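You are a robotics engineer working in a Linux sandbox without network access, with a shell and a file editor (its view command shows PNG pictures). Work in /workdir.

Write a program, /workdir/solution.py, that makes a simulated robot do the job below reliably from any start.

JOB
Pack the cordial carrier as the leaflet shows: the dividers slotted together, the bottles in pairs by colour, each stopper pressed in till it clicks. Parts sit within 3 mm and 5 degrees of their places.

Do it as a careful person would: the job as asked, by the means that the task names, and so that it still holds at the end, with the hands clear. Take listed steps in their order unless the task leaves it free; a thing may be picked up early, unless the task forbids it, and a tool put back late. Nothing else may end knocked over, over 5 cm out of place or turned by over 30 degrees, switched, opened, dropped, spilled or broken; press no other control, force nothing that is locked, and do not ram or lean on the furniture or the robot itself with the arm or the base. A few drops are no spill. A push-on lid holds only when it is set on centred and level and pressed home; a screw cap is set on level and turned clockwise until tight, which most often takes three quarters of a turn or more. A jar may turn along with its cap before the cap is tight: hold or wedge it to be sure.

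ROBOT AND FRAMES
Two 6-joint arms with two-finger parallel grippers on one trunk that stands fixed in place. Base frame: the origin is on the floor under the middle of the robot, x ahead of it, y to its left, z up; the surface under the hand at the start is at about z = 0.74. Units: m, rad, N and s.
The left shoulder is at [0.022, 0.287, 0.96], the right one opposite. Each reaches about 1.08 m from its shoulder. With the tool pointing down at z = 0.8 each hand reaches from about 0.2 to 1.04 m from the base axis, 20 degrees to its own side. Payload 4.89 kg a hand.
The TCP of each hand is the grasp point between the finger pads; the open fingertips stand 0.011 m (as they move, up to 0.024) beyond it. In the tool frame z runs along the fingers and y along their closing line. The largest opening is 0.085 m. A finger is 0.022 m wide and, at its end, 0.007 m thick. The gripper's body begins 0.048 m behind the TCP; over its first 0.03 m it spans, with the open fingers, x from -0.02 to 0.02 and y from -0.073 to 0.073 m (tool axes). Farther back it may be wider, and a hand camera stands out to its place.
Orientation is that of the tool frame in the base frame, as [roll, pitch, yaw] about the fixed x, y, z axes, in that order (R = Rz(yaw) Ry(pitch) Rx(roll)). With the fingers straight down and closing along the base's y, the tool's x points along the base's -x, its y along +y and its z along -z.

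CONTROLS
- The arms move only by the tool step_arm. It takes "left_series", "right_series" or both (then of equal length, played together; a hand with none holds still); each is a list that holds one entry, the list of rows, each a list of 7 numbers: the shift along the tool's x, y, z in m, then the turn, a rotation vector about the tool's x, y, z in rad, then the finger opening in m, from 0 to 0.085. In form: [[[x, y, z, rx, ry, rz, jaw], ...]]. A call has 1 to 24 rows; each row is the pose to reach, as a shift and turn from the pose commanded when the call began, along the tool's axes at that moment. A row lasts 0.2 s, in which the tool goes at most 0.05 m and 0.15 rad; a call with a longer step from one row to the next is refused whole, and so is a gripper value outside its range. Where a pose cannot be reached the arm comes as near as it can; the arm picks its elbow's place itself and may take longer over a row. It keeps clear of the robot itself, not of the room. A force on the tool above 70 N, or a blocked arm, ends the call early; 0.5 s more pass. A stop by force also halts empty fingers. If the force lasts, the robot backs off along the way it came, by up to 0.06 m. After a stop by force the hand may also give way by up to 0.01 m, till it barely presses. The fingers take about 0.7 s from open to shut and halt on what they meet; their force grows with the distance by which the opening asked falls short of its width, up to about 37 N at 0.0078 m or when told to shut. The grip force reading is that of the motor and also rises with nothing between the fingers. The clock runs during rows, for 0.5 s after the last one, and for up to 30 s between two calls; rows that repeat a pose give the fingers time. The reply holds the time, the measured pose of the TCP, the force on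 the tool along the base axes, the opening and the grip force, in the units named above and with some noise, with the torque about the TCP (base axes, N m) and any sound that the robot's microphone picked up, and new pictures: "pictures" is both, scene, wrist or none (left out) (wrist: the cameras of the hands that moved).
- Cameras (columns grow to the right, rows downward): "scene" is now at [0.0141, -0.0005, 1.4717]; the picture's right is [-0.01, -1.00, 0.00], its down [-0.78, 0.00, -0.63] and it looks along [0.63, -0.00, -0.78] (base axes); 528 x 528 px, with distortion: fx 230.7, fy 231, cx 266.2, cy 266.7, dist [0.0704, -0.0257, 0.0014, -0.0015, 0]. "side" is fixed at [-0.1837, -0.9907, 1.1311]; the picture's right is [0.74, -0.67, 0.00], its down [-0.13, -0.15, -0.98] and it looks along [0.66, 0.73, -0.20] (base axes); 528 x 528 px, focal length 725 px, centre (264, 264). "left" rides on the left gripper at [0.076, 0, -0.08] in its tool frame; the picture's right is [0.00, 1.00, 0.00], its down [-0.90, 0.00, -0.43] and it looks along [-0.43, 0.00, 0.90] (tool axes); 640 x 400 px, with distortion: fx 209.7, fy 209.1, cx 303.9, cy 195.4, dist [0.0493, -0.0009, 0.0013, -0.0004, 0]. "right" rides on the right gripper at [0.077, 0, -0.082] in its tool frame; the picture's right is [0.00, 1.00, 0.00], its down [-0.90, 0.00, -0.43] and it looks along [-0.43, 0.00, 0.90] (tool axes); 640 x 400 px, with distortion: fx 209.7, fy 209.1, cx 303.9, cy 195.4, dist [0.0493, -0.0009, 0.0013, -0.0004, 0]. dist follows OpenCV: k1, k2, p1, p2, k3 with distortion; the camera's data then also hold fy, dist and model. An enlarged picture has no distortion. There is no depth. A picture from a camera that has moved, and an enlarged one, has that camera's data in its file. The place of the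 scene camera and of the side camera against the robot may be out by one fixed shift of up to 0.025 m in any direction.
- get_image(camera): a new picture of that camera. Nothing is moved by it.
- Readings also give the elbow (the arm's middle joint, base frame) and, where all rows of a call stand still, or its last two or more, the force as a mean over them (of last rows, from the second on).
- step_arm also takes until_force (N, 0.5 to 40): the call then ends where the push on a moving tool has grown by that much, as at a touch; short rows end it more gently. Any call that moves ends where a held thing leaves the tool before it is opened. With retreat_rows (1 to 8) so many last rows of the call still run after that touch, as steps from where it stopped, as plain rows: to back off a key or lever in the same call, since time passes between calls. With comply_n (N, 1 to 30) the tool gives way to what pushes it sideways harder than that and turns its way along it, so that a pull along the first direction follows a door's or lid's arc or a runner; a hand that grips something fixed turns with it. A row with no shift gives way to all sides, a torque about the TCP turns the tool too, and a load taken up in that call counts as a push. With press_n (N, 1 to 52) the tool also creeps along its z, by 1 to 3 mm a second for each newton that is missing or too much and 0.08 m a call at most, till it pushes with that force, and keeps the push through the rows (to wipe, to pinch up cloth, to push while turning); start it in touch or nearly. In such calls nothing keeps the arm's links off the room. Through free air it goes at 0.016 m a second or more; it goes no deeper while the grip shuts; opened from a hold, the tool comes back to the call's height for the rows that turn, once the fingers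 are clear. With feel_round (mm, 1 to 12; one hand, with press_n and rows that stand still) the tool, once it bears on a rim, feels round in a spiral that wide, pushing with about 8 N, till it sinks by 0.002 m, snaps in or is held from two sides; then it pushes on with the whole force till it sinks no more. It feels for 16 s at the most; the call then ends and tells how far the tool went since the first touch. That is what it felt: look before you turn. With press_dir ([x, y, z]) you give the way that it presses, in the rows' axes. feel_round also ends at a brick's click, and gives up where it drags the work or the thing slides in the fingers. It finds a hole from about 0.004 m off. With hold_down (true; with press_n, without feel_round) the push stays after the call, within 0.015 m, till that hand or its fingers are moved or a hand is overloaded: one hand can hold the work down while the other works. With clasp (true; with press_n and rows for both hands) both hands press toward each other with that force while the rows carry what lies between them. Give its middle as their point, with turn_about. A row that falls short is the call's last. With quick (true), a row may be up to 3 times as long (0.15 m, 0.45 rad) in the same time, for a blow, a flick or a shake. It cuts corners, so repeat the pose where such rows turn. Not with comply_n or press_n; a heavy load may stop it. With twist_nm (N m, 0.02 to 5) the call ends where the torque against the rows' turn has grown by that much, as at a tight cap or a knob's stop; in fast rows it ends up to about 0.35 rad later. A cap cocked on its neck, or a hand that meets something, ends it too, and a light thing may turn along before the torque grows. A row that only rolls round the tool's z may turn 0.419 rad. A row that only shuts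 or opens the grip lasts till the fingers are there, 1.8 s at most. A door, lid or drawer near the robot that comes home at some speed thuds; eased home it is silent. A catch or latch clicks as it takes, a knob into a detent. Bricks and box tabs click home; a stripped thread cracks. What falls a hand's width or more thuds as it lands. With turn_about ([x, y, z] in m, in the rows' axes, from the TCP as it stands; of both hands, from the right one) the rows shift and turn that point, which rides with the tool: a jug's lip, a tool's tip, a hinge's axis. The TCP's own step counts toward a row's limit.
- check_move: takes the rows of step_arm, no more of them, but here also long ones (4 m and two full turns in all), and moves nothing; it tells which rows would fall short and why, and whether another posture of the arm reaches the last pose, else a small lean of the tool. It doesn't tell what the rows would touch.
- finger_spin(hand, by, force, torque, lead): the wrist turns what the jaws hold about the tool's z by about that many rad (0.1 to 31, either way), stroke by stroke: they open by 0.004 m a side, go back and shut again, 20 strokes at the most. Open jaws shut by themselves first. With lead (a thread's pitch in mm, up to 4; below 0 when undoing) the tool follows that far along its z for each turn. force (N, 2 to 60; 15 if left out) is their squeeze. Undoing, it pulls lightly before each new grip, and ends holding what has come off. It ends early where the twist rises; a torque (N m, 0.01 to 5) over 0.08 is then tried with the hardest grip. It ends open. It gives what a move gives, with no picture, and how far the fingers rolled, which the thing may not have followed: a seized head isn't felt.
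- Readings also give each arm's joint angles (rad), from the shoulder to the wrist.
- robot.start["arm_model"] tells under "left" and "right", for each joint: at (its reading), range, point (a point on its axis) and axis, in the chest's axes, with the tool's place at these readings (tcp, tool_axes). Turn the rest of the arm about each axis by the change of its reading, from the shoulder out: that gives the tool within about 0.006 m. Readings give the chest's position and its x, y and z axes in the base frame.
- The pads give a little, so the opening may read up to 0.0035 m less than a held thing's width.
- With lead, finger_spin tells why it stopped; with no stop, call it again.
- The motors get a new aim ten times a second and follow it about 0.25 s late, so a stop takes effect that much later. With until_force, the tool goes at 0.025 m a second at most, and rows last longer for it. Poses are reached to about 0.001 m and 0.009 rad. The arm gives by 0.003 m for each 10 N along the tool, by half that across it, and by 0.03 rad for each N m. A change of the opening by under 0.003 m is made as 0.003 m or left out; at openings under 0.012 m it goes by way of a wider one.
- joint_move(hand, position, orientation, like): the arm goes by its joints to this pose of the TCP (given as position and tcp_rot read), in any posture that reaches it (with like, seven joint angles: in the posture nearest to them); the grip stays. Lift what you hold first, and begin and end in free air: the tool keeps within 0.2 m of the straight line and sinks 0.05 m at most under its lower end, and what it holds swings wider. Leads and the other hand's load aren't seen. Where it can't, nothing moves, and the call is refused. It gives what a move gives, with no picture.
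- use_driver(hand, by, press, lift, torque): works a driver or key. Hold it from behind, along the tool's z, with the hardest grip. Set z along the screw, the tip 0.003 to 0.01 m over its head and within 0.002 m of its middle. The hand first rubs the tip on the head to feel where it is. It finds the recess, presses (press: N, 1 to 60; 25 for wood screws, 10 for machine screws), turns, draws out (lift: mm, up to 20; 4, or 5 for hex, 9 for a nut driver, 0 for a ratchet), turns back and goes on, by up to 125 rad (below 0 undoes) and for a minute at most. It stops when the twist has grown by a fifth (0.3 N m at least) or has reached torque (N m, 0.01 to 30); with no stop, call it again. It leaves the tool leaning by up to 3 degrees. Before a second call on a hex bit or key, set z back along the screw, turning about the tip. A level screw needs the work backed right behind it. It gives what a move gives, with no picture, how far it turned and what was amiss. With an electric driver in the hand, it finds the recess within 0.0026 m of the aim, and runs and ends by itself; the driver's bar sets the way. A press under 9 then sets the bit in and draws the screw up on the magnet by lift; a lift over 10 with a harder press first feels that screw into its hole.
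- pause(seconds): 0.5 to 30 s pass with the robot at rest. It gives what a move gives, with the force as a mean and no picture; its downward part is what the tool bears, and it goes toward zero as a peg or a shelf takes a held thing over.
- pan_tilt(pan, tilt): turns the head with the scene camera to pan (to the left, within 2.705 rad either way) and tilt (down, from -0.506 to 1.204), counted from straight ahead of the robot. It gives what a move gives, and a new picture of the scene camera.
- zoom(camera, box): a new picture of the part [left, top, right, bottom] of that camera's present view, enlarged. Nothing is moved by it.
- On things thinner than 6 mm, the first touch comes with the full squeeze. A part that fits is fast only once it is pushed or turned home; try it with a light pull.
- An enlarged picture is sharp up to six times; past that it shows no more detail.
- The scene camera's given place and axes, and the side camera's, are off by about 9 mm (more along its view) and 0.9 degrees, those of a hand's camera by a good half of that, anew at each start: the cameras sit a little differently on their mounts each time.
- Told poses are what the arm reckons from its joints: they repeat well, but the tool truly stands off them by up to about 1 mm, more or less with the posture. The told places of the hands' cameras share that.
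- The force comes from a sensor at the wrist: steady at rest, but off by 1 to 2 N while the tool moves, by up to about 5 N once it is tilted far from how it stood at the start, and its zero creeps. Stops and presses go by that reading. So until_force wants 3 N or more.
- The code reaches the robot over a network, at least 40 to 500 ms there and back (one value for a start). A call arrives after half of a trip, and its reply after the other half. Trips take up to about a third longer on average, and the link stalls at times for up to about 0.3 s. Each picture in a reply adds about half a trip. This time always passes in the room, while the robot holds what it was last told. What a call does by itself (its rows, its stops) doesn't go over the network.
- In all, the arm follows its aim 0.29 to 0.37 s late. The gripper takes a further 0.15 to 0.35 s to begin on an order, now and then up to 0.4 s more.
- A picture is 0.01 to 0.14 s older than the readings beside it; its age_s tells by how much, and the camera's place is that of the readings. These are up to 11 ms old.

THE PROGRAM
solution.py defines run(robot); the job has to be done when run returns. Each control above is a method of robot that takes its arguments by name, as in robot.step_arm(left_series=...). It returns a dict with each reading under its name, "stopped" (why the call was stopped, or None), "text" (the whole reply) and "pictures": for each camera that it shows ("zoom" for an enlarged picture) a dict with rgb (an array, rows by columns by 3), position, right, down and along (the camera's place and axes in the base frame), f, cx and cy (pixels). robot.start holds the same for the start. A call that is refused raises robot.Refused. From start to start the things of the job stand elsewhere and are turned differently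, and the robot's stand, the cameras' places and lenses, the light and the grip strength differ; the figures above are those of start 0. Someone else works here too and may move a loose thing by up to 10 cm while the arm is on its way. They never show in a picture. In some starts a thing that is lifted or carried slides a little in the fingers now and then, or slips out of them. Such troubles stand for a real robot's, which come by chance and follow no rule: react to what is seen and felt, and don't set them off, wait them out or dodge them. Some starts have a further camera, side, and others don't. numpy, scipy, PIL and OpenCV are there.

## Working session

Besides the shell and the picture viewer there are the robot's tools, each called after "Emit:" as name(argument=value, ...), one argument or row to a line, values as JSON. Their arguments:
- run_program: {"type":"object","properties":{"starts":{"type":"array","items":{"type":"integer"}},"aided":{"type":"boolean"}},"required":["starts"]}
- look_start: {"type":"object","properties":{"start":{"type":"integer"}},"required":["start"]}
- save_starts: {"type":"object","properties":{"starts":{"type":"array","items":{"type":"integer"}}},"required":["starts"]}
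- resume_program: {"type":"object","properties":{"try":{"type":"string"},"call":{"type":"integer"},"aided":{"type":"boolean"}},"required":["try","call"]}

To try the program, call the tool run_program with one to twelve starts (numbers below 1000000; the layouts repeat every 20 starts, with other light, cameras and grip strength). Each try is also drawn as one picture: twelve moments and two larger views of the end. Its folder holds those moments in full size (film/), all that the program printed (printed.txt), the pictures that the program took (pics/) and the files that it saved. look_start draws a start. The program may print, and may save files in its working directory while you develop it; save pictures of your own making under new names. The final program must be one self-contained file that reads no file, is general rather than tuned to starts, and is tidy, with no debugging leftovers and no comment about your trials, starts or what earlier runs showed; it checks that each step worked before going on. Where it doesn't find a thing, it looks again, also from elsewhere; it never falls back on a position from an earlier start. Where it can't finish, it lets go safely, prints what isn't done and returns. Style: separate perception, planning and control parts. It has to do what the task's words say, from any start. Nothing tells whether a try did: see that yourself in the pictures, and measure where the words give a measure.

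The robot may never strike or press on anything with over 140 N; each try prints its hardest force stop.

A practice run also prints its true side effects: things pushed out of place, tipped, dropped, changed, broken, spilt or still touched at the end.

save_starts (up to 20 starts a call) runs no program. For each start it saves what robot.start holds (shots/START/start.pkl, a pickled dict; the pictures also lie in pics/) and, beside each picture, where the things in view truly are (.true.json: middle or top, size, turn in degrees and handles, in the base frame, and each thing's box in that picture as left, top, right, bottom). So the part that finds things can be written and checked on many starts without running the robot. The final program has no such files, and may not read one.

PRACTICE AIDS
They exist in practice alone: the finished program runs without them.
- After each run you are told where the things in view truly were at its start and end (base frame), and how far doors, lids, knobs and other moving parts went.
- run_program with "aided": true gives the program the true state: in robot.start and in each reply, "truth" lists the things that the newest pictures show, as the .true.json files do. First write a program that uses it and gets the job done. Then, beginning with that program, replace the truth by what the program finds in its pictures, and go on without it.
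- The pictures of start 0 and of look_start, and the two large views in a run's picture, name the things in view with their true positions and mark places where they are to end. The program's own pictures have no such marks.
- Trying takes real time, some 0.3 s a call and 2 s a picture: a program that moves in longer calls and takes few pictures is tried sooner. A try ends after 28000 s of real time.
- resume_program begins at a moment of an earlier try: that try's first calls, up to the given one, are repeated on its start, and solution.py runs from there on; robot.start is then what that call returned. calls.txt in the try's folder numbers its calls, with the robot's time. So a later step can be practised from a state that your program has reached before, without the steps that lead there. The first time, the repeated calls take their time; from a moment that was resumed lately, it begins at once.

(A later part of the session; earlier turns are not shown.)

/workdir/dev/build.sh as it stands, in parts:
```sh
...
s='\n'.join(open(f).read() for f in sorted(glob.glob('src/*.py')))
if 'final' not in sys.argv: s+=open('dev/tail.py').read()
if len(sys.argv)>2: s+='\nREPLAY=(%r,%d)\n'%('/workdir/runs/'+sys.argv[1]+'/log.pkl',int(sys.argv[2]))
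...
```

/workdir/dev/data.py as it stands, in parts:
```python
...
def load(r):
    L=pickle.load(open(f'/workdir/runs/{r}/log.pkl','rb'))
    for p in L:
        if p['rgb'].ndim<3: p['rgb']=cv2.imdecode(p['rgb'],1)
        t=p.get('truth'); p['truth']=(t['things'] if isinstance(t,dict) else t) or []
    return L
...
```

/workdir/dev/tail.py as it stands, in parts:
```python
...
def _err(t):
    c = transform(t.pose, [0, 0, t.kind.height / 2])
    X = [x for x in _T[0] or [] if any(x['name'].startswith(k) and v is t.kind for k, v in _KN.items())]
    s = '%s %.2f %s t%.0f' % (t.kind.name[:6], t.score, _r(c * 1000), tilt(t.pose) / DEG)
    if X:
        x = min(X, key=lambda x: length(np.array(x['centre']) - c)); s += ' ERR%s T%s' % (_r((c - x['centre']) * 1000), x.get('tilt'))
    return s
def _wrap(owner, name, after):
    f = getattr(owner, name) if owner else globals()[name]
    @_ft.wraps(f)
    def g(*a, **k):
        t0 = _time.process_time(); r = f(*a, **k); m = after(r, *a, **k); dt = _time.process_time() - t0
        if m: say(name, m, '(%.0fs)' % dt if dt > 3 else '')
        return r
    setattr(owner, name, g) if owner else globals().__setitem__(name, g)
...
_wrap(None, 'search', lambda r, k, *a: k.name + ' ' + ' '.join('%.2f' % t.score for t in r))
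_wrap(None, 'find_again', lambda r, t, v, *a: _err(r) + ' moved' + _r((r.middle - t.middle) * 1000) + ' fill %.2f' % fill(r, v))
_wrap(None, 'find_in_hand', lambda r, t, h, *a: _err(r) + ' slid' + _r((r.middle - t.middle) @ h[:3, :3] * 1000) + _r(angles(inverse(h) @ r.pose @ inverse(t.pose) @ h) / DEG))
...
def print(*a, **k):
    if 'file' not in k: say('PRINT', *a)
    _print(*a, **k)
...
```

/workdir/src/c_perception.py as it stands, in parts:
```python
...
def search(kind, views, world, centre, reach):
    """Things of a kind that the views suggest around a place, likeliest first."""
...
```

```bash
cd /workdir; cat > dev/odd.py <<'E'
import sys,re,glob,numpy as np
for d in sys.argv[1:]:
    print('==',d.split('/')[-1])
    for l in open(d+'/log.txt'):
        w=l.split(); k=w[2] if len(w)>2 else ''; m=re.search(r'ERR\[(.*?)\]',l); e=np.array(eval(m.group(1))) if m else None
        odd=k in('PRINT','cpu') or not w[0].isdigit() or (k=='EVENT' and 'snap' not in l) or (k=='lower' and 'False' in l) or 'DETOUR' in l or 'NONE' in l
        if e is not None and k in('find_again','find_in_hand','check_carrier','calibrate'): odd|=abs(e[:2]).max()>1.6 or abs(e[2])>3.5
        if k=='find_in_hand': odd|=abs(np.array(eval(re.search(r'slid(\[.*?\])',l).group(1)))).max()>3.5 or float(w[-6 if m else -4])<.45
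        if k=='find_again': odd|=float(w[-8 if m else -6])<.42
        if odd: print(re.sub(r'\.0([,\]])',r'\1',l.rstrip())[:165])
E
python dev/odd.py runs/010_start{0,4,12,18,9,19}
```

```text
== 010_start0
31 47 find_again handle 0.31 [782.8,-275.3,819.3] t0 ERR[7.8,4.7,1.3] T0 moved[0.4,0.8,0.1] fill 0.59
31 47 find_again handle 0.31 [782.7,-275.5,819.5] t0 ERR[7.7,4.5,1.5] T0 moved[0.3,0.4,0.1] fill 0.59
31 47 find_again short  0.77 [841.7,-95.6,779.1] t0 ERR[201.7,104.4,-2.9] T0 moved[-0.1,-0.4,-0] fill 0.58
31 47 find_again short  0.55 [840.1,-175.2,780.8] t0 ERR[200.1,24.8,-1.2] T0 moved[-3.3,1.7,-0] fill 0.59
31 47 find_again short  0.44 [841.5,28.1,779.9] t0 ERR[201.5,228.1,-2.1] T0 moved[-0,-1.3,0] fill 0.37
31 47 find_again short  0.61 [534.2,-6.8,780.2] t0 ERR[-105.8,193.2,-1.8] T0 moved[-4.8,0.3,0] fill 0.43
31 47 find_again short  0.56 [840.7,-366.5,780.2] t0 ERR[200.7,-106.5,-1.8] T0 moved[0,0.5,0] fill 0.64
31 47 find_again short  0.26 [662.5,-302.7,779.4] t0 ERR[22.5,-42.7,-2.6] T0 moved[-0,0,-0] fill 0.29
31 47 find_again short  0.17 [639.7,-353.8,780.4] t0 ERR[-0.3,-93.8,-1.6] T0 moved[0.8,0.6,-0] fill 0.21
130 189 find_in_hand short  0.76 [671.3,-17.8,872.4] t0 ERR[1.3,0.2,-9.6] T0 slid[0.2,0.2,-5.8][-0.2,0.1,0.3]
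314 499 find_in_hand purple 0.72 [705.7,-101.7,904.8] t1 ERR[1.7,-0.7,-4.2] T0 slid[0.2,0.1,-1][-0,0.9,0.1]
326 525 find_again purple 0.56 [694.1,334.7,806.1] t0 ERR[1.1,-0.3,-3.9] T0 moved[0.4,0.4,-0] fill 0.54
340 546 find_in_hand purple 0.72 [637.8,-102.5,996.4] t1 ERR[0.8,-0.5,-3.6] T0 slid[0.5,-0.4,1.1][-0,0.3,-0]
345 551 find_in_hand purple 0.69 [636.6,-103.3,904.8] t0 ERR[1.6,-0.3,-4.2] T1 slid[0.2,-0,-0.9][-0,0.4,0.1]
364 605 find_in_hand stoppe 0.85 [700.2,10.3,946.1] t0 ERR[2.2,0.3,-2.9] T1 slid[0.8,0.1,-1.1][0,0.4,0]
368 608 find_in_hand stoppe 0.82 [699.3,10.2,916.1] t0 ERR[2.3,0.2,-2.9] T1 slid[0.3,0.1,-0.2][0,0.2,0]
373 617 lower False [0.2,-0.1,12.3]
376 618 find_in_hand stoppe 0.83 [698.1,10.4,916.6] t0 ERR[2.1,0.4,-3.4] T1 slid[-0.1,0.2,-0.5][0,-0.3,0]
381 627 lower False [-0.3,0.8,12.1]
384 629 find_in_hand stoppe 0.84 [697.6,12.5,916.8] t0 ERR[2.6,0.5,-3.2] T1 slid[0.1,-0.1,0.5][-0,0.3,0]
392 642 find_again stoppe 0.83 [699.7,10.9,875.2] t0 ERR[1.7,0.9,-2.8] T0 moved[1.1,0.2,0.1] fill 0.81
418 695 find_in_hand stoppe 0.79 [701,-45.7,945.2] t0 ERR[2,0.3,-2.8] T0 slid[1.4,0.4,-0.6][0,0.4,0]
422 698 find_in_hand stoppe 0.84 [699.9,-44.6,916.5] t0 ERR[1.9,0.4,-2.5] T0 slid[0.5,-0.4,-0.3][0,0.2,-0]
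444 743 find_again stoppe 0.00 [676.2,-298.6,762.6] t0 ERR[36.2,42.4,-6.4] T0 moved[3,1.5,0] fill 0.00
444 743 PRINT stopper of the far purple bottle: the stopper is no longer where it was
481 805 find_in_hand stoppe 0.80 [700,-101.1,945.1] t1 ERR[2,0.9,-2.9] T0 slid[0.7,0.1,-0.8][0,0.7,0]
485 808 find_in_hand stoppe 0.81 [699.1,-101.1,916.8] t0 ERR[2.1,0.9,-3.2] T1 slid[0.1,0.2,-0][-0,0.2,0]
493 822 find_again stoppe 0.88 [699.9,-100.4,875.3] t0 ERR[1.9,0.6,-2.7] T0 moved[1,0.6,0.2] fill 0.73
521 873 find_in_hand stoppe 0.73 [645,11.4,945.9] t0 ERR[2,0.4,-3.1] T0 slid[0.8,0.5,-0.8][-0,0.3,-0]
525 876 find_in_hand stoppe 0.76 [643.2,9.9,916.1] t0 ERR[2.2,-0.1,-2.9] T1 slid[0.5,-0.4,0.1][-0,0.1,-0]
530 886 find_again stoppe 0.79 [643.9,11.3,875.4] t0 ERR[1.9,0.3,-2.6] T0 moved[0.6,0.4,0.3] fill 0.78
553 931 find_in_hand stoppe 0.72 [642.9,-44.9,944.6] t1 ERR[1.9,0.1,-2.4] T0 slid[1.2,0.4,-0.7][0,0.6,0]
557 934 find_in_hand stoppe 0.74 [643.6,-46.2,915.5] t0 ERR[2.6,-0.2,-3.5] T1 slid[0,-0,-1.2][0,0.3,0]
585 987 find_in_hand stoppe 0.80 [643.7,-101.2,946.3] t1 ERR[1.7,0.8,-2.7] T0 slid[0.4,-0.2,-0.5][-0,0.5,-0]
589 990 find_in_hand stoppe 0.81 [644.1,-101.5,916.3] t0 ERR[2.1,0.5,-2.7] T1 slid[0.1,0,-0.3][-0,0.4,-0]
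604 1022 PRINT The carrier is packed.
604 1022 cpu 112
== 010_start4
31 50 find_again handle 0.31 [732.3,-322,820.9] t0 ERR[7.3,8,2.9] T0 moved[0.3,3.8,0.1] fill 0.54
31 50 find_again short  0.50 [790.4,-42.6,781.9] t0 ERR[200.4,207.4,-0.1] T0 moved[-4,-0.2,-0] fill 0.53
31 50 find_again short  0.52 [790.2,-144.9,780.7] t0 ERR[200.2,105.1,-1.3] T0 moved[0.5,0.7,-0] fill 0.79
31 50 find_again short  0.42 [487.9,-54,781.2] t0 ERR[-102.1,196,-0.8] T0 moved[0.1,0.1,0] fill 0.46
31 50 find_again short  0.63 [792.1,-226.4,781.8] t0 ERR[202.1,23.6,-0.2] T0 moved[0,0.1,0] fill 0.73
31 50 find_again short  0.46 [790.7,-421.2,781.2] t0 ERR[200.7,-111.2,-0.8] T0 moved[0.4,3,-0] fill 0.64
31 50 find_again short  0.44 [548.2,-498.9,779.4] t0 ERR[-41.8,-188.9,-2.6] T0 moved[-4.8,-0,-0] fill 0.34
320 525 plan_step near purple bottle left DETOUR [90,34,0]>[30,-55,0] cost 10.5
460 785 find_again stoppe 0.51 [453,-447.6,754] t9 ERR[-2,-0.6,-0] T0 moved[0.3,-0.1,-0.4] fill 0.74
570 977 find_again stoppe 0.00 [631.1,-348.4,764.8] t13 ERR[97.1,2.6,-0.2] T0 moved[3,1.5,0] fill 0.00
570 977 PRINT stopper of the near purple bottle: the stopper is no longer where it was
592 1017 EVENT [] stopped in row 5 (right hand): the held thing left the tool; the commanded pose is now the measured one
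592 1017 PRINT stopper of the near purple bottle: the stopper slipped out of the fingers
609 1046 find_again stoppe 0.90 [533.3,-351.8,763.9] t0 ERR[-0.7,-1.8,-1.1] T0 moved[-0.2,-0.4,-0.2] fill 0.88
628 1076 lower False [-0.4,0.3,12.7]
633 1083 lower False [0.7,0.1,12.5]
653 1120 PRINT The carrier is packed.
653 1120 cpu 89
== 010_start12
31 53 find_again handle 0.34 [882.6,-282.5,817.1] t0 ERR[7.6,-2.5,-0.9] T0 moved[0.1,-3.6,0] fill 0.68
31 53 find_again handle 0.31 [882.1,-273.5,819.8] t0 ERR[7.1,6.5,1.8] T0 moved[0.2,0.6,0.1] fill 0.60
31 53 find_again short  0.47 [637.2,18.8,780.8] t0 ERR[-102.8,218.8,-1.2] T0 moved[0,4.8,0] fill 0.34
31 53 find_again short  0.49 [939.3,-100.1,782.5] t0 ERR[199.3,99.9,0.5] T0 moved[0.4,1.2,-0] fill 0.45
31 53 find_again short  0.12 [935.1,-102.2,781] t9 ERR[195.1,97.8,-1] T0 moved[0.3,4.4,0] fill 0.06
31 53 find_again short  0.42 [925.1,-173.1,780.1] t0 ERR[185.1,26.9,-1.9] T0 moved[0,1,-0] fill 0.53
31 53 find_again short  0.41 [941.1,-364.3,780.3] t0 ERR[201.1,-104.3,-1.7] T0 moved[-0,0,-0] fill 0.37
31 53 find_again short  0.19 [782.1,-341.5,780.9] t0 ERR[42.1,-81.5,-1.1] T0 moved[-1.3,-0,0] fill 0.24
31 53 find_again short  0.60 [942.8,48.2,780.8] t0 ERR[202.8,248.2,-1.2] T0 moved[0.3,4.5,0] fill 0.57
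31 53 find_again short  0.44 [703.1,-446.6,779.5] t0 ERR[-36.9,-186.6,-2.5] T0 moved[-0.2,-0,-0] fill 0.32
334 598 plan_step near purple bottle left DETOUR [91,35,0]>[45,-55,0] cost 10.0
356 638 find_in_hand purple 0.56 [799.1,257,836] t1 ERR[0.1,2,-1] T0 slid[-0.2,0.2,-0.7][0.1,0.5,-0]
454 839 lower False [-0.3,0.4,12.3]
465 855 find_again stoppe 0.78 [795.3,-42.3,875.8] t0 ERR[-0.7,1.7,-2.2] T0 moved[0.3,0.2,-0.1] fill 0.74
499 923 lower False [-0.2,-0.2,12.3]
574 1065 find_again red bo 0.63 [739.3,-43.9,816.6] t0 ERR[-1.7,1.1,-1.4] T0 moved[-1.4,-0.1,0] fill 0.63
628 1169 PRINT The carrier is packed.
628 1169 cpu 97
== 010_start18
32 45 find_again handle 0.33 [731.5,-124,821.1] t0 ERR[6.5,6,3.1] T0 moved[0.4,2.2,0] fill 0.60
32 45 find_again short  0.55 [791.1,53.6,780.7] t0 ERR[201.1,103.6,-1.3] T0 moved[0,-2.7,0] fill 0.39
32 45 find_again short  0.50 [791,-215.7,780.4] t0 ERR[201,-105.7,-1.6] T0 moved[0,0.3,0] fill 0.55
32 45 find_again short  0.65 [484.3,137.7,780.2] t0 ERR[-105.7,187.7,-1.8] T0 moved[-3.2,-3,0] fill 0.57
32 45 find_again short  0.41 [767.8,-23.6,779.9] t0 ERR[177.8,26.4,-2.1] T0 moved[-0,-0.2,-0] fill 0.45
32 45 find_again short  0.18 [618,-165,779.9] t0 ERR[28,-55,-2.1] T0 moved[-0.3,0.4,0] fill 0.22
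32 45 find_again short  0.52 [598.6,-111.3,781.1] t0 ERR[8.6,-1.3,-0.9] T0 moved[-4.3,0,0] fill 0.68
32 45 find_again short  0.16 [589.7,-205,780.1] t0 ERR[-0.3,-95,-1.9] T0 moved[0.1,0.6,-0] fill 0.23
136 186 find_in_hand short  0.78 [620.9,132.5,912.4] t0 ERR[0.9,0.5,-11.6] T0 slid[0.5,0.3,-9.7][-0.1,-0.5,0.2]
142 191 find_in_hand short  0.75 [620.6,132.4,879.4] t0 ERR[0.6,0.4,-10.6] T0 slid[0.6,0.4,1.4][0.1,0.4,-0]
148 205 lower False [0.6,-0.1,-8.4]
152 208 find_in_hand short  0.82 [622.5,130.9,876.1] t1 ERR[2.5,-0.1,-8.9] T0 slid[1.5,-0.4,1.2][-0.1,-1.5,0.2]
171 240 find_in_hand short  0.64 [621.1,74.7,915.9] t0 ERR[0.1,-0.3,-9.1] T0 slid[0.6,0,-7.9][-0.1,-0.4,-0]
176 243 find_in_hand short  0.74 [618.1,75.4,876.8] t1 ERR[1.1,0.4,-10.2] T1 slid[0.3,0,-1.1][0,0.5,-0.1]
196 279 find_in_hand handle 0.69 [618,101.4,961.3] t1 ERR[0,-2.6,-0.7] T0 slid[-1.5,-0.9,1.6][-0.3,-0.4,-0.2]
201 282 find_in_hand handle 0.71 [617.1,102.8,913.6] t1 ERR[0.1,-2.2,-1.4] T1 slid[0.9,0.5,-0.3][0.1,0.1,-0]
234 345 plan_step near yellow bottle left DETOUR [91,49,0]>[15,-40,0] cost 10.3
239 354 find_again yellow 0.57 [538.5,571,761.4] t90 ERR[-2.5,0,-1.6] T90 moved[-0.6,1.5,0.1] fill 0.60
250 374 find_in_hand yellow 0.55 [590.4,265.8,836] t1 ERR[-2.6,-1.2,0] T1 slid[0.8,0.8,-0.2][-0.2,-0.5,0.1]
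255 379 find_in_hand yellow 0.53 [590.4,265.9,836.1] t1 ERR[-2.6,-1.1,0.1] T0 slid[0,0.2,0.1][-0.2,-0.3,0.1]
286 422 find_in_hand yellow 0.57 [581.8,159.5,905.7] t0 ERR[1.8,-1.5,-2.3] T1 slid[-0,0.2,0][0,0.2,-0.2]
296 442 find_again red bo 0.51 [559.2,354.1,806.4] t0 ERR[-0.8,-0.9,-3.6] T0 moved[0.3,0.4,-0.1] fill 0.61
352 528 find_again purple 0.51 [639,435.2,806.3] t0 ERR[-1,-0.8,-3.7] T0 moved[-0.4,0,-0.2] fill 0.63
360 542 find_in_hand purple 0.65 [656.1,46.1,996] t1 ERR[2.1,-1.9,-3] T0 slid[2.6,0.2,0.9][0,-0.5,-0]
365 546 find_in_hand purple 0.62 [649.3,48,904.8] t2 ERR[0.3,-1,-4.2] T1 slid[-2.2,0.2,-1.5][-0,1.5,-0.1]
388 584 find_in_hand purple 0.59 [582.6,47.8,995.2] t1 ERR[0.6,-1.2,-3.8] T1 slid[0.3,0.3,-0.4][0,0.7,-0.5]
393 588 find_in_hand purple 0.61 [583.7,47,904.8] t2 ERR[1.7,-0,-5.2] T1 slid[2.4,0.2,-0.7][-0,-2,-0.1]
416 642 find_in_hand stoppe 0.83 [647.4,158.4,942.7] t0 ERR[0.4,0.4,-3.3] T0 slid[1.1,-0.3,-3.9][-0,0.4,-0]
422 649 lower False [0.2,0.1,12.5]
430 658 lower False [-0.5,-0.1,12.3]
474 727 lower False [-0.1,0.3,12.3]
479 733 lower False [0.5,0.4,12.1]
484 739 lower False [-0.1,-0.3,12.4]
487 741 find_in_hand stoppe 0.72 [645,101.8,917] t1 ERR[2,-0.2,-3] T0 slid[0.3,0.1,0.3][0,0.5,0]
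519 796 find_in_hand stoppe 0.75 [647.8,46.6,944.9] t1 ERR[1.8,-0.4,-3.1] T0 slid[0.6,-0.4,-1.1][0,0.5,-0]
563 859 find_in_hand stoppe 0.69 [590,158.8,915.7] t1 ERR[2,-1.2,-4.3] T4 slid[0.4,-0.4,-0.9][-0,-1.8,0]
631 973 find_in_hand stoppe 0.49 [590.4,48,946.2] t0 ERR[1.4,2,-1.8] T2 slid[0.1,-0.5,-0.4][0.2,0.3,-0.1]
643 988 find_again stoppe 0.77 [589.5,51.3,876.4] t0 ERR[1.5,2.3,-1.6] T0 moved[1,1.3,1.4] fill 0.71
656 1015 PRINT The carrier is packed.
656 1015 cpu 84
== 010_start9
32 51 find_again handle 0.32 [884.4,-187.3,818] t0 ERR[9.4,-7.3,0] T0 moved[0.2,-2.2,0] fill 0.66
32 51 find_again handle 0.31 [883.9,-174.6,821.2] t0 ERR[8.9,5.4,3.2] T0 moved[0,4.6,0.1] fill 0.59
32 51 find_again short  0.30 [979.6,-134.6,781.1] t0 ERR[239.6,25.4,-0.9] T0 moved[0.5,-0.4,-0] fill 0.39
32 51 find_again short  0.44 [639.2,83,781.3] t0 ERR[-100.8,183,-0.7] T0 moved[0,-0,0] fill 0.42
32 51 find_again short  0.53 [943.3,-261.4,781.1] t0 ERR[203.3,-101.4,-0.9] T0 moved[-0,-0.1,-0] fill 0.66
32 51 find_again short  0.60 [943.1,6.9,780.7] t0 ERR[203.1,106.9,-1.3] T0 moved[-0.1,0,-0] fill 0.36
32 51 find_again short  0.17 [757.1,-244.1,781.2] t0 ERR[17.1,-84.1,-0.8] T0 moved[-5.5,-0.5,-0] fill 0.29
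32 51 find_again short  0.17 [756.5,-243.6,780.8] t0 ERR[16.5,-83.6,-1.2] T0 moved[-0,0.2,-0] fill 0.29
32 51 find_again short  0.09 [833.9,-332.7,782.3] t0 ERR[93.9,-172.7,0.3] T0 moved[4.7,-0.3,0] fill 0.23
32 51 find_again short  0.39 [918.6,137.5,780.5] t0 ERR[178.6,237.5,-1.5] T0 moved[-0.2,-4.3,-0] fill 0.38
32 51 find_again short  0.14 [734.8,-268.5,781.3] t0 ERR[-5.2,-108.5,-0.7] T0 moved[-4.4,-0,0] fill 0.17
130 204 find_in_hand short  0.57 [772,82.3,908.2] t1 ERR[2,0.3,-16.8] T0 slid[1,-0.5,-15.4][0.2,-1.1,0.4]
136 209 find_in_hand short  0.65 [771.3,81.7,882.8] t0 ERR[2.3,-0.3,-13.2] T1 slid[-0.1,0.4,2.9][0.3,0.4,-0.2]
139 221 lower False [0.5,-0,-11.9]
143 224 find_in_hand short  0.71 [771.2,81.9,881.9] t1 ERR[2.2,-0.1,-11.1] T1 slid[-0.2,-0.3,2.8][-0.3,0.9,0.1]
147 238 lower False [0.2,0.3,-10]
151 240 find_in_hand short  0.74 [770.2,82.9,880.3] t1 ERR[2.2,-0.1,-8.7] T0 slid[-0.2,-0.2,2.5][-0.1,0.5,-0.1]
179 286 find_in_hand short  0.78 [770.6,25.6,871] t2 ERR[2.6,-0.4,-10] T0 slid[0.9,-0.7,-7.7][0,-1.4,-0.5]
274 462 find_in_hand red bo 0.66 [803.8,52.7,998.3] t1 ERR[1.8,-0.3,-1.7] T1 slid[0,-0.1,0.2][0,0.4,-0.2]
333 561 find_in_hand purple 0.64 [803,-3.3,905.9] t1 ERR[2,-0.3,-2.1] T0 slid[0.2,0.2,-0.9][-0,0.7,-0]
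371 647 find_again stoppe 0.82 [846,-335.1,763.2] t0 ERR[2,-1.1,-1.8] T0 moved[1,0.4,-0.4] fill 0.89
381 665 find_in_hand stoppe 0.76 [799.5,108.8,947.1] t0 ERR[2.5,0.8,-1.9] T1 slid[0.2,-1.6,-0.1][-0,0.5,-0.1]
385 668 find_in_hand stoppe 0.75 [797.5,109.4,918.4] t0 ERR[2.5,0.4,-1.6] T1 slid[-0,-0,0.1][-0,0,0.1]
393 682 find_again stoppe 0.80 [796.8,109.1,876.5] t0 ERR[1.8,0.1,-1.5] T0 moved[0.4,0.7,-0.2] fill 0.87
403 702 PRINT stopper of the far yellow bottle: the right hand fell short of its aim
412 723 PRINT stopper of the far yellow bottle: the right hand fell short of its aim
413 725 PRINT Giving up: the right hand fell short of its aim
416 734 PRINT Not done: stopper of the far yellow bottle, stopper of the far red bottle, stopper of the far purple bottle, stopper of the near yellow bottle, stopper
416 734 cpu 63
== 010_start19
31 57 find_again short  0.41 [978,68.6,780.9] t0 ERR[188,218.6,-1.1] T0 moved[-0.1,1.2,-0] fill 0.47
31 57 find_again short  0.45 [990,-52.6,782.8] t0 ERR[200,97.4,0.8] T0 moved[0.1,1.4,0] fill 0.42
31 57 find_again short  0.47 [986.3,-122.1,780.7] t0 ERR[196.3,27.9,-1.3] T0 moved[-0.2,-0.1,-0] fill 0.68
31 57 find_again short  0.56 [683.1,-114.2,781.4] t0 ERR[-106.9,35.8,-0.6] T0 moved[-4.7,-1.4,0] fill 0.46
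31 57 find_again short  0.61 [683.8,29,781.5] t0 ERR[-106.2,179,-0.5] T0 moved[-4.8,0.1,0] fill 0.53
31 57 find_again short  0.42 [991.8,-322,781.2] t0 ERR[201.8,-112,-0.8] T0 moved[0,-2.1,-0] fill 0.29
31 57 find_again short  0.15 [809.3,-294.1,780.7] t0 ERR[19.3,-84.1,-1.3] T0 moved[-0.6,-3.9,-0] fill 0.28
31 57 find_again short  0.17 [803.9,-293.1,780.6] t0 ERR[13.9,-83.1,-1.4] T0 moved[-1.6,-4.4,-0.1] fill 0.26
31 57 find_again short  0.45 [753.6,-398,780.2] t0 ERR[-36.4,-188,-1.8] T0 moved[-4,-0,-0.1] fill 0.33
131 229 find_in_hand short  0.75 [820.7,33.6,878.7] t0 ERR[1.7,0.6,-0.3] T2 slid[-0.1,-0.3,-0.9][-0.2,-0.1,0.2]
152 271 find_in_hand short  0.75 [820.3,-21.9,917.7] t1 ERR[0.3,1.1,-5.3] T0 slid[0.9,0.5,-6][-0.1,-1.4,0]
157 276 find_in_hand short  0.84 [819,-23.1,880.1] t0 ERR[-0,0.9,-4.9] T1 slid[-0.3,-0.1,0.2][-0.3,0.7,0.1]
223 414 plan_step near yellow bottle left DETOUR [91,44,0]>[30,-45,0] cost 10.5
412 792 find_in_hand stoppe 0.87 [848.3,61.8,917.4] t0 ERR[1.3,1.8,-0.6] T1 slid[0.2,0.3,-0.5][-0,0.3,0.1]
427 825 PRINT stopper of the far yellow bottle: the right hand fell short of its aim
439 852 PRINT stopper of the far yellow bottle: the right hand fell short of its aim
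440 854 PRINT Giving up: the right hand fell short of its aim
443 864 PRINT Not done: stopper of the far yellow bottle, stopper of the far red bottle, stopper of the far purple bottle, stopper of the near yellow bottle, stopper
443 864 cpu 64
```

```bash
cd /workdir; python - <<'E'
s=open('dev/tail.py').read()
s=s.replace("_wrap(None, 'find_again', lambda r, t, v, *a: _err(r)","_wrap(None, 'find_again', lambda r, t, v, *a: len(v) == 1 and _err(r)")
open('dev/tail.py','w').write(s)
E
grep -h calibrate runs/010_start*/log.txt | cut -c1-190; python dev/odd.py runs/010_start{2,5} | grep -v "^3[0-9] " | awk '{k=$3; if(k=="find_in_hand"&&n++>14) next; print}' | head -70
```

```text
31 47 calibrate right carrie 0.96 [670.7,-45.5,783.9] t0 [-0.1,-0.0,0.0] mount [6.7,5.9,6.0] drift [0.0,0.0,0.0] mat [691.0,-44.6,748.9] 
88 132 calibrate left carrie 0.96 [670.7,-45.5,783.9] t0 [-0.1,-0.0,0.0] mount [3.8,3.8,-14.2] drift [-0.5,-0.2,2.1] mat [691.0,-44.6,748.9] 
31 53 calibrate right carrie 0.94 [769.3,-44.1,784.6] t0 [-0.0,-0.0,0.0] mount [-4.1,0.2,-7.9] drift [0.0,0.0,0.0] mat [789.2,-43.4,749.6] 
88 150 calibrate left carrie 0.94 [769.3,-44.1,784.6] t0 [-0.0,-0.0,0.0] mount [0.6,-4.7,-2.1] drift [0.9,-0.6,0.9] mat [789.2,-43.4,749.6] 
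32 45 calibrate right carrie 0.95 [619.9,103.8,784.0] t0 [-0.1,-0.0,0.0] mount [-3.1,4.0,5.1] drift [0.0,0.0,0.0] mat [639.9,105.0,749.0] 
93 128 calibrate left carrie 0.95 [619.9,103.8,784.0] t0 [-0.1,-0.0,0.0] mount [6.6,2.1,8.9] drift [0.5,2.4,2.4] mat [639.9,105.0,749.0] 
31 57 calibrate right carrie 0.95 [819.9,4.9,785.3] t0 [-0.1,-0.0,0.0] mount [3.0,-1.6,3.7] drift [0.0,0.0,0.0] mat [841.1,5.6,750.3] 
88 160 calibrate left carrie 0.95 [819.9,4.9,785.3] t0 [-0.1,-0.0,0.0] mount [-2.7,-2.4,12.0] drift [0.3,-0.9,1.3] mat [841.1,5.6,750.3] 
31 47 calibrate right carrie 0.96 [720.9,-44.0,786.2] t0 [-0.1,-0.0,0.0] mount [4.7,0.2,-6.3] drift [0.0,0.0,0.0] mat [741.1,-43.1,751.2] 
88 130 calibrate left carrie 0.96 [720.9,-44.0,786.2] t0 [-0.1,-0.0,0.0] mount [-0.8,1.9,-0.9] drift [-1.1,-2.1,0.1] mat [741.1,-43.1,751.2] 
31 50 calibrate right carrie 0.96 [619.6,-96.0,785.0] t0 [-0.0,-0.0,0.0] mount [5.1,2.9,-5.7] drift [0.0,0.0,0.0] mat [640.0,-95.2,750.0] 
88 132 calibrate left carrie 0.96 [619.6,-96.0,785.0] t0 [-0.0,-0.0,0.0] mount [-0.5,2.3,-1.4] drift [1.0,0.2,1.2] mat [640.0,-95.2,750.0] 
31 52 calibrate right carrie 0.97 [720.4,2.9,784.8] t0 [-0.2,-0.0,0.0] mount [-4.4,7.3,-4.1] drift [0.0,0.0,0.0] mat [740.9,4.0,749.8] 
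88 140 calibrate left carrie 0.97 [720.4,2.9,784.8] t0 [-0.2,-0.0,0.0] mount [-0.1,1.7,-3.5] drift [0.1,2.3,0.9] mat [740.9,4.0,749.8] 
32 51 calibrate right carrie 0.96 [771.0,54.0,785.2] t0 [-0.0,-0.0,0.0] mount [-2.3,1.5,1.1] drift [0.0,0.0,0.0] mat [791.4,55.0,750.2] 
89 142 calibrate left carrie 0.96 [771.0,54.0,785.2] t0 [-0.0,-0.0,0.0] mount [-3.9,-0.1,1.1] drift [-1.3,1.8,0.7] mat [791.4,55.0,750.2] 
== 010_start2
124 180 find_in_hand short  0.67 [720.4,-15.1,910.7] t1 ERR[1.4,0.9,-13.3] T0 slid[0.2,0.6,-13.6][-0.5,0.5,0.3]
130 185 find_in_hand short  0.76 [722.8,-16.3,880.8] t2 ERR[2.8,0.7,-12.2] T1 slid[1.6,0.1,1.2][0.2,-1.6,0.2]
133 196 lower False [0.2,0.9,-11.6]
137 200 find_in_hand short  0.74 [721.1,-15.6,880.1] t0 ERR[3.1,0.4,-11.9] T1 slid[-0,-0.3,0.4][0.1,0.3,0.1]
142 209 lower False [0.2,-0,42.7]
146 211 find_in_hand short  0.78 [719.8,-13.6,881.4] t0 ERR[2.8,0.4,-10.6] T1 slid[-0.2,-0.1,1][-0,0.2,-0.1]
149 222 lower False [0.4,0,-10.8]
153 226 find_in_hand short  0.75 [720.3,-15.7,879.4] t0 ERR[2.3,0.3,-9.6] T1 slid[-0.2,0.3,0.9][0,0.1,-0.1]
158 239 lower False [0.3,-0.1,-10]
162 242 find_in_hand short  0.75 [723,-15,879.1] t0 ERR[2,1,-8.9] T1 slid[-0.1,0.1,0.9][-0,0.1,-0]
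164 248 lower False [1.1,0.1,50.4]
168 250 find_in_hand short  0.76 [718.5,-14.5,880.5] t0 ERR[3.5,0.5,-9.5] T3 slid[0.1,-0.1,-0.6][0.2,0.2,0.1]
172 258 lower False [0.3,-0.5,44.8]
176 260 find_in_hand short  0.76 [720.4,-12.5,881.2] t2 ERR[1.4,0.5,-8.8] T3 slid[-1.3,0.1,1.2][-0.1,2,-0.1]
182 275 lower False [-0.2,0.6,-8.8]
186 278 find_in_hand short  0.75 [721.6,-16.1,877.3] t0 ERR[2.6,0.9,-8.7] T1 slid[0.2,0.1,0.2][-0.1,0.3,-0]
188 283 lower False [0.4,0.1,52]
192 285 find_in_hand short  0.70 [726.3,-16,882.7] t0 ERR[1.3,1,-6.3] T2 slid[0,-0.1,2][-0.2,-0.2,-0]
195 292 lower False [0.3,0.3,55.4]
196 293 PRINT left short divider: it does not go in
201 299 find_in_hand short  0.82 [690.8,-198.7,814.2] t1 ERR[1.8,1.3,-2.8] T0 slid[-0,0.1,3.9][0.2,0.6,-0.4]
220 327 find_again handle 0.30 [833.5,-272.4,821.8] t0 ERR[8.5,7.6,3.8] T0 moved[0.4,2.7,0.1] fill 0.59
220 327 find_again short  0.37 [891.6,42.6,782.4] t0 ERR[202.6,242.6,0.4] T0 moved[0.2,-0.5,-0] fill 0.45
220 327 find_again short  0.45 [588.8,-4.5,782.5] t0 ERR[-100.2,195.5,0.5] T0 moved[-0,-1.3,0] fill 0.36
220 327 find_again short  0.58 [891.8,-100.2,782.7] t0 ERR[202.8,99.8,0.7] T0 moved[-0,6.1,0] fill 0.37
220 327 find_again short  0.55 [892.3,-367.8,782.3] t0 ERR[202.3,-107.8,0.3] T0 moved[0.1,4.9,0] fill 0.59
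220 327 find_again short  0.18 [707.9,-342.1,782.2] t0 ERR[17.9,-82.1,0.2] T0 moved[-4.7,-0.4,0] fill 0.29
220 327 find_again short  0.18 [708.1,-342.1,782.6] t0 ERR[18.1,-82.1,0.6] T0 moved[-0.3,-0.3,-0] fill 0.29
261 384 check_carrier carrie 0.90 [720.7,-43.1,786.2] t0 ERR[0.7,1.9,0.2] T0[0.5]
263 384 find_in_hand short  0.73 [722.6,-15.6,915.1] t2 ERR[1.6,1.4,-8.9] T0 slid[1.1,0.4,-9.7][-0.4,-1.5,0.2]
267 389 check_carrier carrie 0.88 [721.1,-43.3,786.2] t0 ERR[1.1,1.7,0.2] T0[0.5]
269 389 find_in_hand short  0.78 [720,-14.2,881.4] t0 ERR[2,0.8,-7.6] T2 slid[0.2,0.1,1.2][0.1,0.3,0]
293 429 find_in_hand short  0.79 [725.3,-71.1,917.6] t8 ERR[5.3,-0.1,-6.4] T0 slid[4.8,0.5,-7.1][-0.4,-7.8,0.4]
297 434 check_carrier carrie 0.84 [722.4,-43.4,786.2] t0 ERR[2.4,0.6,0.2] T0[0.7]
299 434 find_in_hand short  0.79 [721.8,-71.5,882.3] t0 ERR[4.8,0.5,-4.7] T8 slid[-0.1,0,2.3][0,0.1,0.1]
302 442 lower False [-0.1,0.5,44.1]
311 453 lower False [1,-0.4,44.2]
313 455 check_carrier carrie 0.82 [719.5,-44.9,786.2] t0 ERR[3.5,1.1,0.2] T0[-0.9]
319 464 lower False [0.9,-0.3,36.2]
321 467 check_carrier carrie 0.84 [716,-45.5,786.2] t0 ERR[2,1.5,0.2] T0[-1.7]
325 474 lower False [0.8,0.4,33.1]
327 476 check_carrier carrie 0.80 [716.7,-45.5,786.2] t0 ERR[2.7,1.5,0.2] T0[-1.9]
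332 484 lower False [-0,0.2,33.3]
341 496 lower False [0.4,-0.7,35.1]
349 508 lower False [0.1,0.7,34.8]
351 510 check_carrier carrie 0.88 [714.8,-45.9,786.2] t0 ERR[1.8,1.1,0.2] T0[-2.2]
355 517 lower False [-0,-0.3,32.5]
357 519 check_carrier carrie 0.89 [718.6,-46.3,786.2] t0 ERR[1.6,1.7,0.2] T0[-1.3]
362 528 lower False [0,0.6,14.6]
363 531 PRINT right short divider: it does not go in
387 562 find_again handle 0.30 [833.4,-272.1,821.9] t0 ERR[8.4,7.9,3.9] T0 moved[0.4,2.7,0.1] fill 0.60
387 562 find_again short  0.38 [891.3,19,783.5] t0 ERR[176.3,40,-6.5] T0 moved[0.3,-1.5,0] fill 0.42
387 562 find_again short  0.40 [589,-23.2,782.5] t0 ERR[-126,-2.2,-7.5] T0 moved[-0,3.3,0] fill 0.37
387 562 find_again short  0.40 [589,-16.8,782.4] t0 ERR[-126,4.2,-7.6] T0 moved[0,3.3,0] fill 0.37
387 562 find_again short  0.60 [891.7,-99.2,782.6] t0 ERR[176.7,-78.2,-7.4] T0 moved[-0.1,6.3,0] fill 0.37
387 562 find_again short  0.52 [891.9,-368.7,782.3] t0 ERR[243.9,-108.7,0.3] T0 moved[0.1,4.9,0] fill 0.61
387 562 find_again short  0.19 [709.7,-341.4,782.1] t0 ERR[61.7,-81.4,0.1] T0 moved[-4.1,-0.1,0] fill 0.29
387 562 find_again short  0.19 [708.3,-341.4,782.3] t0 ERR[60.3,-81.4,0.3] T0 moved[-0.1,-0,0] fill 0.30
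445 647 lower False [0.8,0.1,-9.1]
452 658 lower False [-0.2,-0.2,44.2]
460 672 lower False [0.5,0.4,-9.7]
557 836 find_again red bo 0.55 [736.7,216.2,808.9] t0 ERR[1.7,1.2,-1.1] T0 moved[0.5,0.1,0] fill 0.65
608 922 find_again purple 0.57 [771.7,120.6,808.3] t0 ERR[1.7,0.6,-1.7] T0 moved[-0.1,0.1,0] fill 0.69
691 1065 find_again stoppe 0.89 [744.7,7.5,877.6] t0 ERR[1.7,1.5,-0.4] T0 moved[1.2,0.5,0.1] fill 0.89
723 1121 lower False [-0.1,0,12]
729 1128 lower False [0.3,0.7,12.6]
731 1130 find_again red bo 0.56 [743.4,-48.4,818] t0 ERR[2.4,0.6,0] T0 moved[1.4,-0.9,-0.1] fill 0.18
740 1143 find_again stoppe 0.82 [743.7,-48.1,877.4] t0 ERR[1.7,0.9,-0.6] T0 moved[0.3,0.3,0.1] fill 0.81
772 1200 find_again stoppe 0.86 [740.9,-104.7,877.6] t0 ERR[1.9,0.3,-0.4] T0 moved[1.1,-0.5,0.2] fill 0.80
```

```bash
cd /workdir; cat > dev/calls.py <<'E'
import sys,pickle,numpy as np
from scipy.spatial.transform import Rotation as R
np.set_printoptions(suppress=True,precision=3,linewidth=220)
L=pickle.load(open('/workdir/runs/'+sys.argv[1]+'/log.pkl','rb')); a,b=int(sys.argv[2]),int(sys.argv[3]); D=np.diag([-1.,1,-1])
last=None
for i,(n,kw,r) in enumerate(L[:b+1]):
    if i>=a:
        if n=='step_arm':
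            h='left' if 'left_series' in kw else 'right'; rows=np.array(kw[h+'_series'][0]); R0=R.from_euler('xyz',last[h+'_tcp_rot']); aim=last[h+'_position']+R0.apply(rows[-1,:3]); Ra=R0*R.from_rotvec(rows[-1,3:6])
            e=lambda X:R.from_matrix(X.as_matrix()@D).as_euler('ZYX',degrees=True).round(1)
            print(i,h[0],len(rows),kw.get('until_force',''),'aim',aim,e(Ra),'err',((r[h+'_position']-aim)*1000).round(1),'%.1f'%np.degrees((Ra.inv()*R.from_euler('xyz',r[h+'_tcp_rot'])).magnitude()),'w%.0f'%(r[h+'_width']*1000),'F',np.round(r[h+'_contact_force']),np.round(r[h+'_joint angles'],2) if len(sys.argv)>4 else '',(r['stopped'] or '')[:17],[x[:200] for x in r['text'].split('\n') if not x.startswith(('time','left_','right_','chest','head','stopped','truth'))] or '')
        else: print(i,n,kw)
    if 'left_position' in r: last=r
E
python dev/calls.py 010_start9 393 403 j; python dev/calls.py 010_start19 420 427 j
```

```text
393 r 2  aim [0.788 0.102 0.944] [ 44.4 -10.4  -0.1] err [ 0.   0.1 -0.1] 0.0 w0 F [ 0.  0. -0.] [ 0.46  0.98  0.    0.67  1.83  1.52 -0.31]  ["right joints allow a turn about the tool's z of: [3.316, -2.618]"]
394 r 2  aim [0.788 0.102 0.959] [ 44.4 -10.4  -0.1] err [-0.   0.   0.4] 0.0 w0 F [ 0. -0. -1.] [ 0.46  0.98  0.    0.64  1.79  1.52 -0.31]  ["right joints allow a turn about the tool's z of: [3.316, -2.618]"]
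395 r 2  aim [0.801 0.113 0.959] [ 44.4 -12.    0. ] err [-0.5  0.4 -0.4] 0.1 w0 F [ 0. -0. -0.] [ 0.46  1.02  0.    0.56  1.78  1.5  -0.31]  ["right joints allow a turn about the tool's z of: [3.316, -2.618]"]
396 r 2  aim [0.801 0.113 0.936] [ 44.4 -12.    0. ] err [0.4 0.2 0.2] 0.1 w0 F [ 0.  0. -0.] [ 0.46  1.03  0.    0.61  1.83  1.5  -0.31]  ["right joints allow a turn about the tool's z of: [3.316, -2.618]"]
397 r 2  aim [0.801 0.113 0.928] [ 44.4 -12.    0. ] err [-0.3 -0.   0.7] 0.2 w0 F [ 0.  0. -0.] [ 0.46  1.02  0.    0.64  1.86  1.51 -0.31]  ["right joints allow a turn about the tool's z of: [3.316, -2.618]"]
398 r 2  aim [0.801 0.113 0.928] [ 44.4 -12.2  -0.1] err [ 0.1 -0.2 -0.3] 0.0 w0 F [-0. -0. -0.] [ 0.46  1.03  0.    0.64  1.87  1.51 -0.31]  ["right joints allow a turn about the tool's z of: [3.316, -2.618]"]
399 r 2  aim [0.801 0.113 0.929] [ 44.4 -12.2  -0.1] err [0.1 0.3 0. ] 0.0 w0 F [ 0. -0. -1.] [ 0.46  1.02  0.    0.64  1.86  1.51 -0.31]  ["right joints allow a turn about the tool's z of: [3.316, -2.618]"]
400 r 10 7 aim [0.801 0.113 0.911] [ 44.4 -12.2  -0.1] err [ 0.  -0.3  6.8] 0.0 w0 F [0. 0. 1.] [ 0.46  1.03  0.    0.65  1.89  1.51 -0.31] stopped in row 10 ["right joints allow a turn about the tool's z of: [3.316, -2.618]"]
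401 r 22 32 aim [0.801 0.113 0.897] [ 44.4 -12.2  -0.1] err [ 0.6  0.6 18.4] 0.6 w0 F [-2. -2. 29.] [ 0.46  1.03  0.    0.67  1.91  1.51 -0.31]  ["right joints allow a turn about the tool's z of: [3.316, -2.618]", 'heard: snap']
402 r 5  aim [0.801 0.113 0.946] [ 44.4 -12.   -0. ] err [ -0.2  -0.3 -18.5] 0.5 w0 F [ 0. -0. -0.] [ 0.46  1.03  0.    0.62  1.85  1.5  -0.31]  ["right joints allow a turn about the tool's z of: [3.316, -2.618]"]
403 r 6  aim [0.794 0.106 0.972] [ 44.3 -11.7   0.4] err [ 0.2 -0.1 -0.3] 0.1 w0 F [ 0.  0. -1.] [ 0.45  0.99  0.    0.6   1.78  1.5  -0.31]  ["right joints allow a turn about the tool's z of: [3.316, -2.618]"]
420 r 2  aim [0.852 0.065 0.937] [ 30.2 -16.    0. ] err [-0.1  0.4 -0. ] 0.4 w0 F [-0.  1. -0.] [ 0.4   1.03  0.    0.63  1.94  1.54 -0.13]  ["right joints allow a turn about the tool's z of: [3.142, -2.793]"]
421 r 2  aim [0.852 0.065 0.929] [ 30.2 -16.   -0. ] err [-0.1 -1.1 -0.1] 0.3 w0 F [-0.  1. -0.] [ 0.39  1.03  0.    0.64  1.95  1.53 -0.13]  ["right joints allow a turn about the tool's z of: [3.142, -2.793]"]
422 r 2  aim [0.852 0.065 0.929] [ 30.1 -15.8   0.3] err [0.6 0.4 0. ] 0.1 w0 F [-1.  1. -1.] [ 0.39  1.04  0.    0.63  1.95  1.53 -0.13]  ["right joints allow a turn about the tool's z of: [3.142, -2.793]"]
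423 r 2  aim [0.852 0.065 0.929] [ 30.1 -15.9   0.3] err [0.  0.4 0.2] 0.0 w0 F [-0.  0. -0.] [ 0.39  1.04  0.    0.64  1.95  1.53 -0.13]  ["right joints allow a turn about the tool's z of: [3.142, -2.793]"]
424 r 10 7 aim [0.852 0.066 0.911] [ 30.1 -15.9   0.3] err [ 0.  -0.1  6.7] 0.1 w0 F [0. 1. 1.] [ 0.39  1.04  0.    0.66  1.97  1.53 -0.13] stopped in row 10 ["right joints allow a turn about the tool's z of: [3.142, -2.793]"]
425 r 22 32 aim [0.852 0.066 0.897] [ 30.1 -15.8   0.3] err [ 0.7  0.5 18.2] 0.9 w0 F [-1.  0. 29.] [ 0.39  1.04  0.    0.67  2.    1.53 -0.13]  ["right joints allow a turn about the tool's z of: [3.142, -2.793]", 'heard: snap']
426 r 5  aim [0.852 0.065 0.947] [ 30.2 -16.    0. ] err [ -0.2   0.2 -18.6] 0.5 w0 F [-0.  1. -1.] [ 0.4   1.04  0.    0.63  1.94  1.54 -0.13]  ["right joints allow a turn about the tool's z of: [3.142, -2.793]"]
427 r 6  aim [0.841 0.059 0.971] [ 30.2 -15.5  -0. ] err [ 0.4 -0.1  0.5] 0.0 w0 F [ 0.  1. -1.] [ 0.39  0.98  0.    0.63  1.88  1.54 -0.13]  ["right joints allow a turn about the tool's z of: [3.142, -2.793]"]
```

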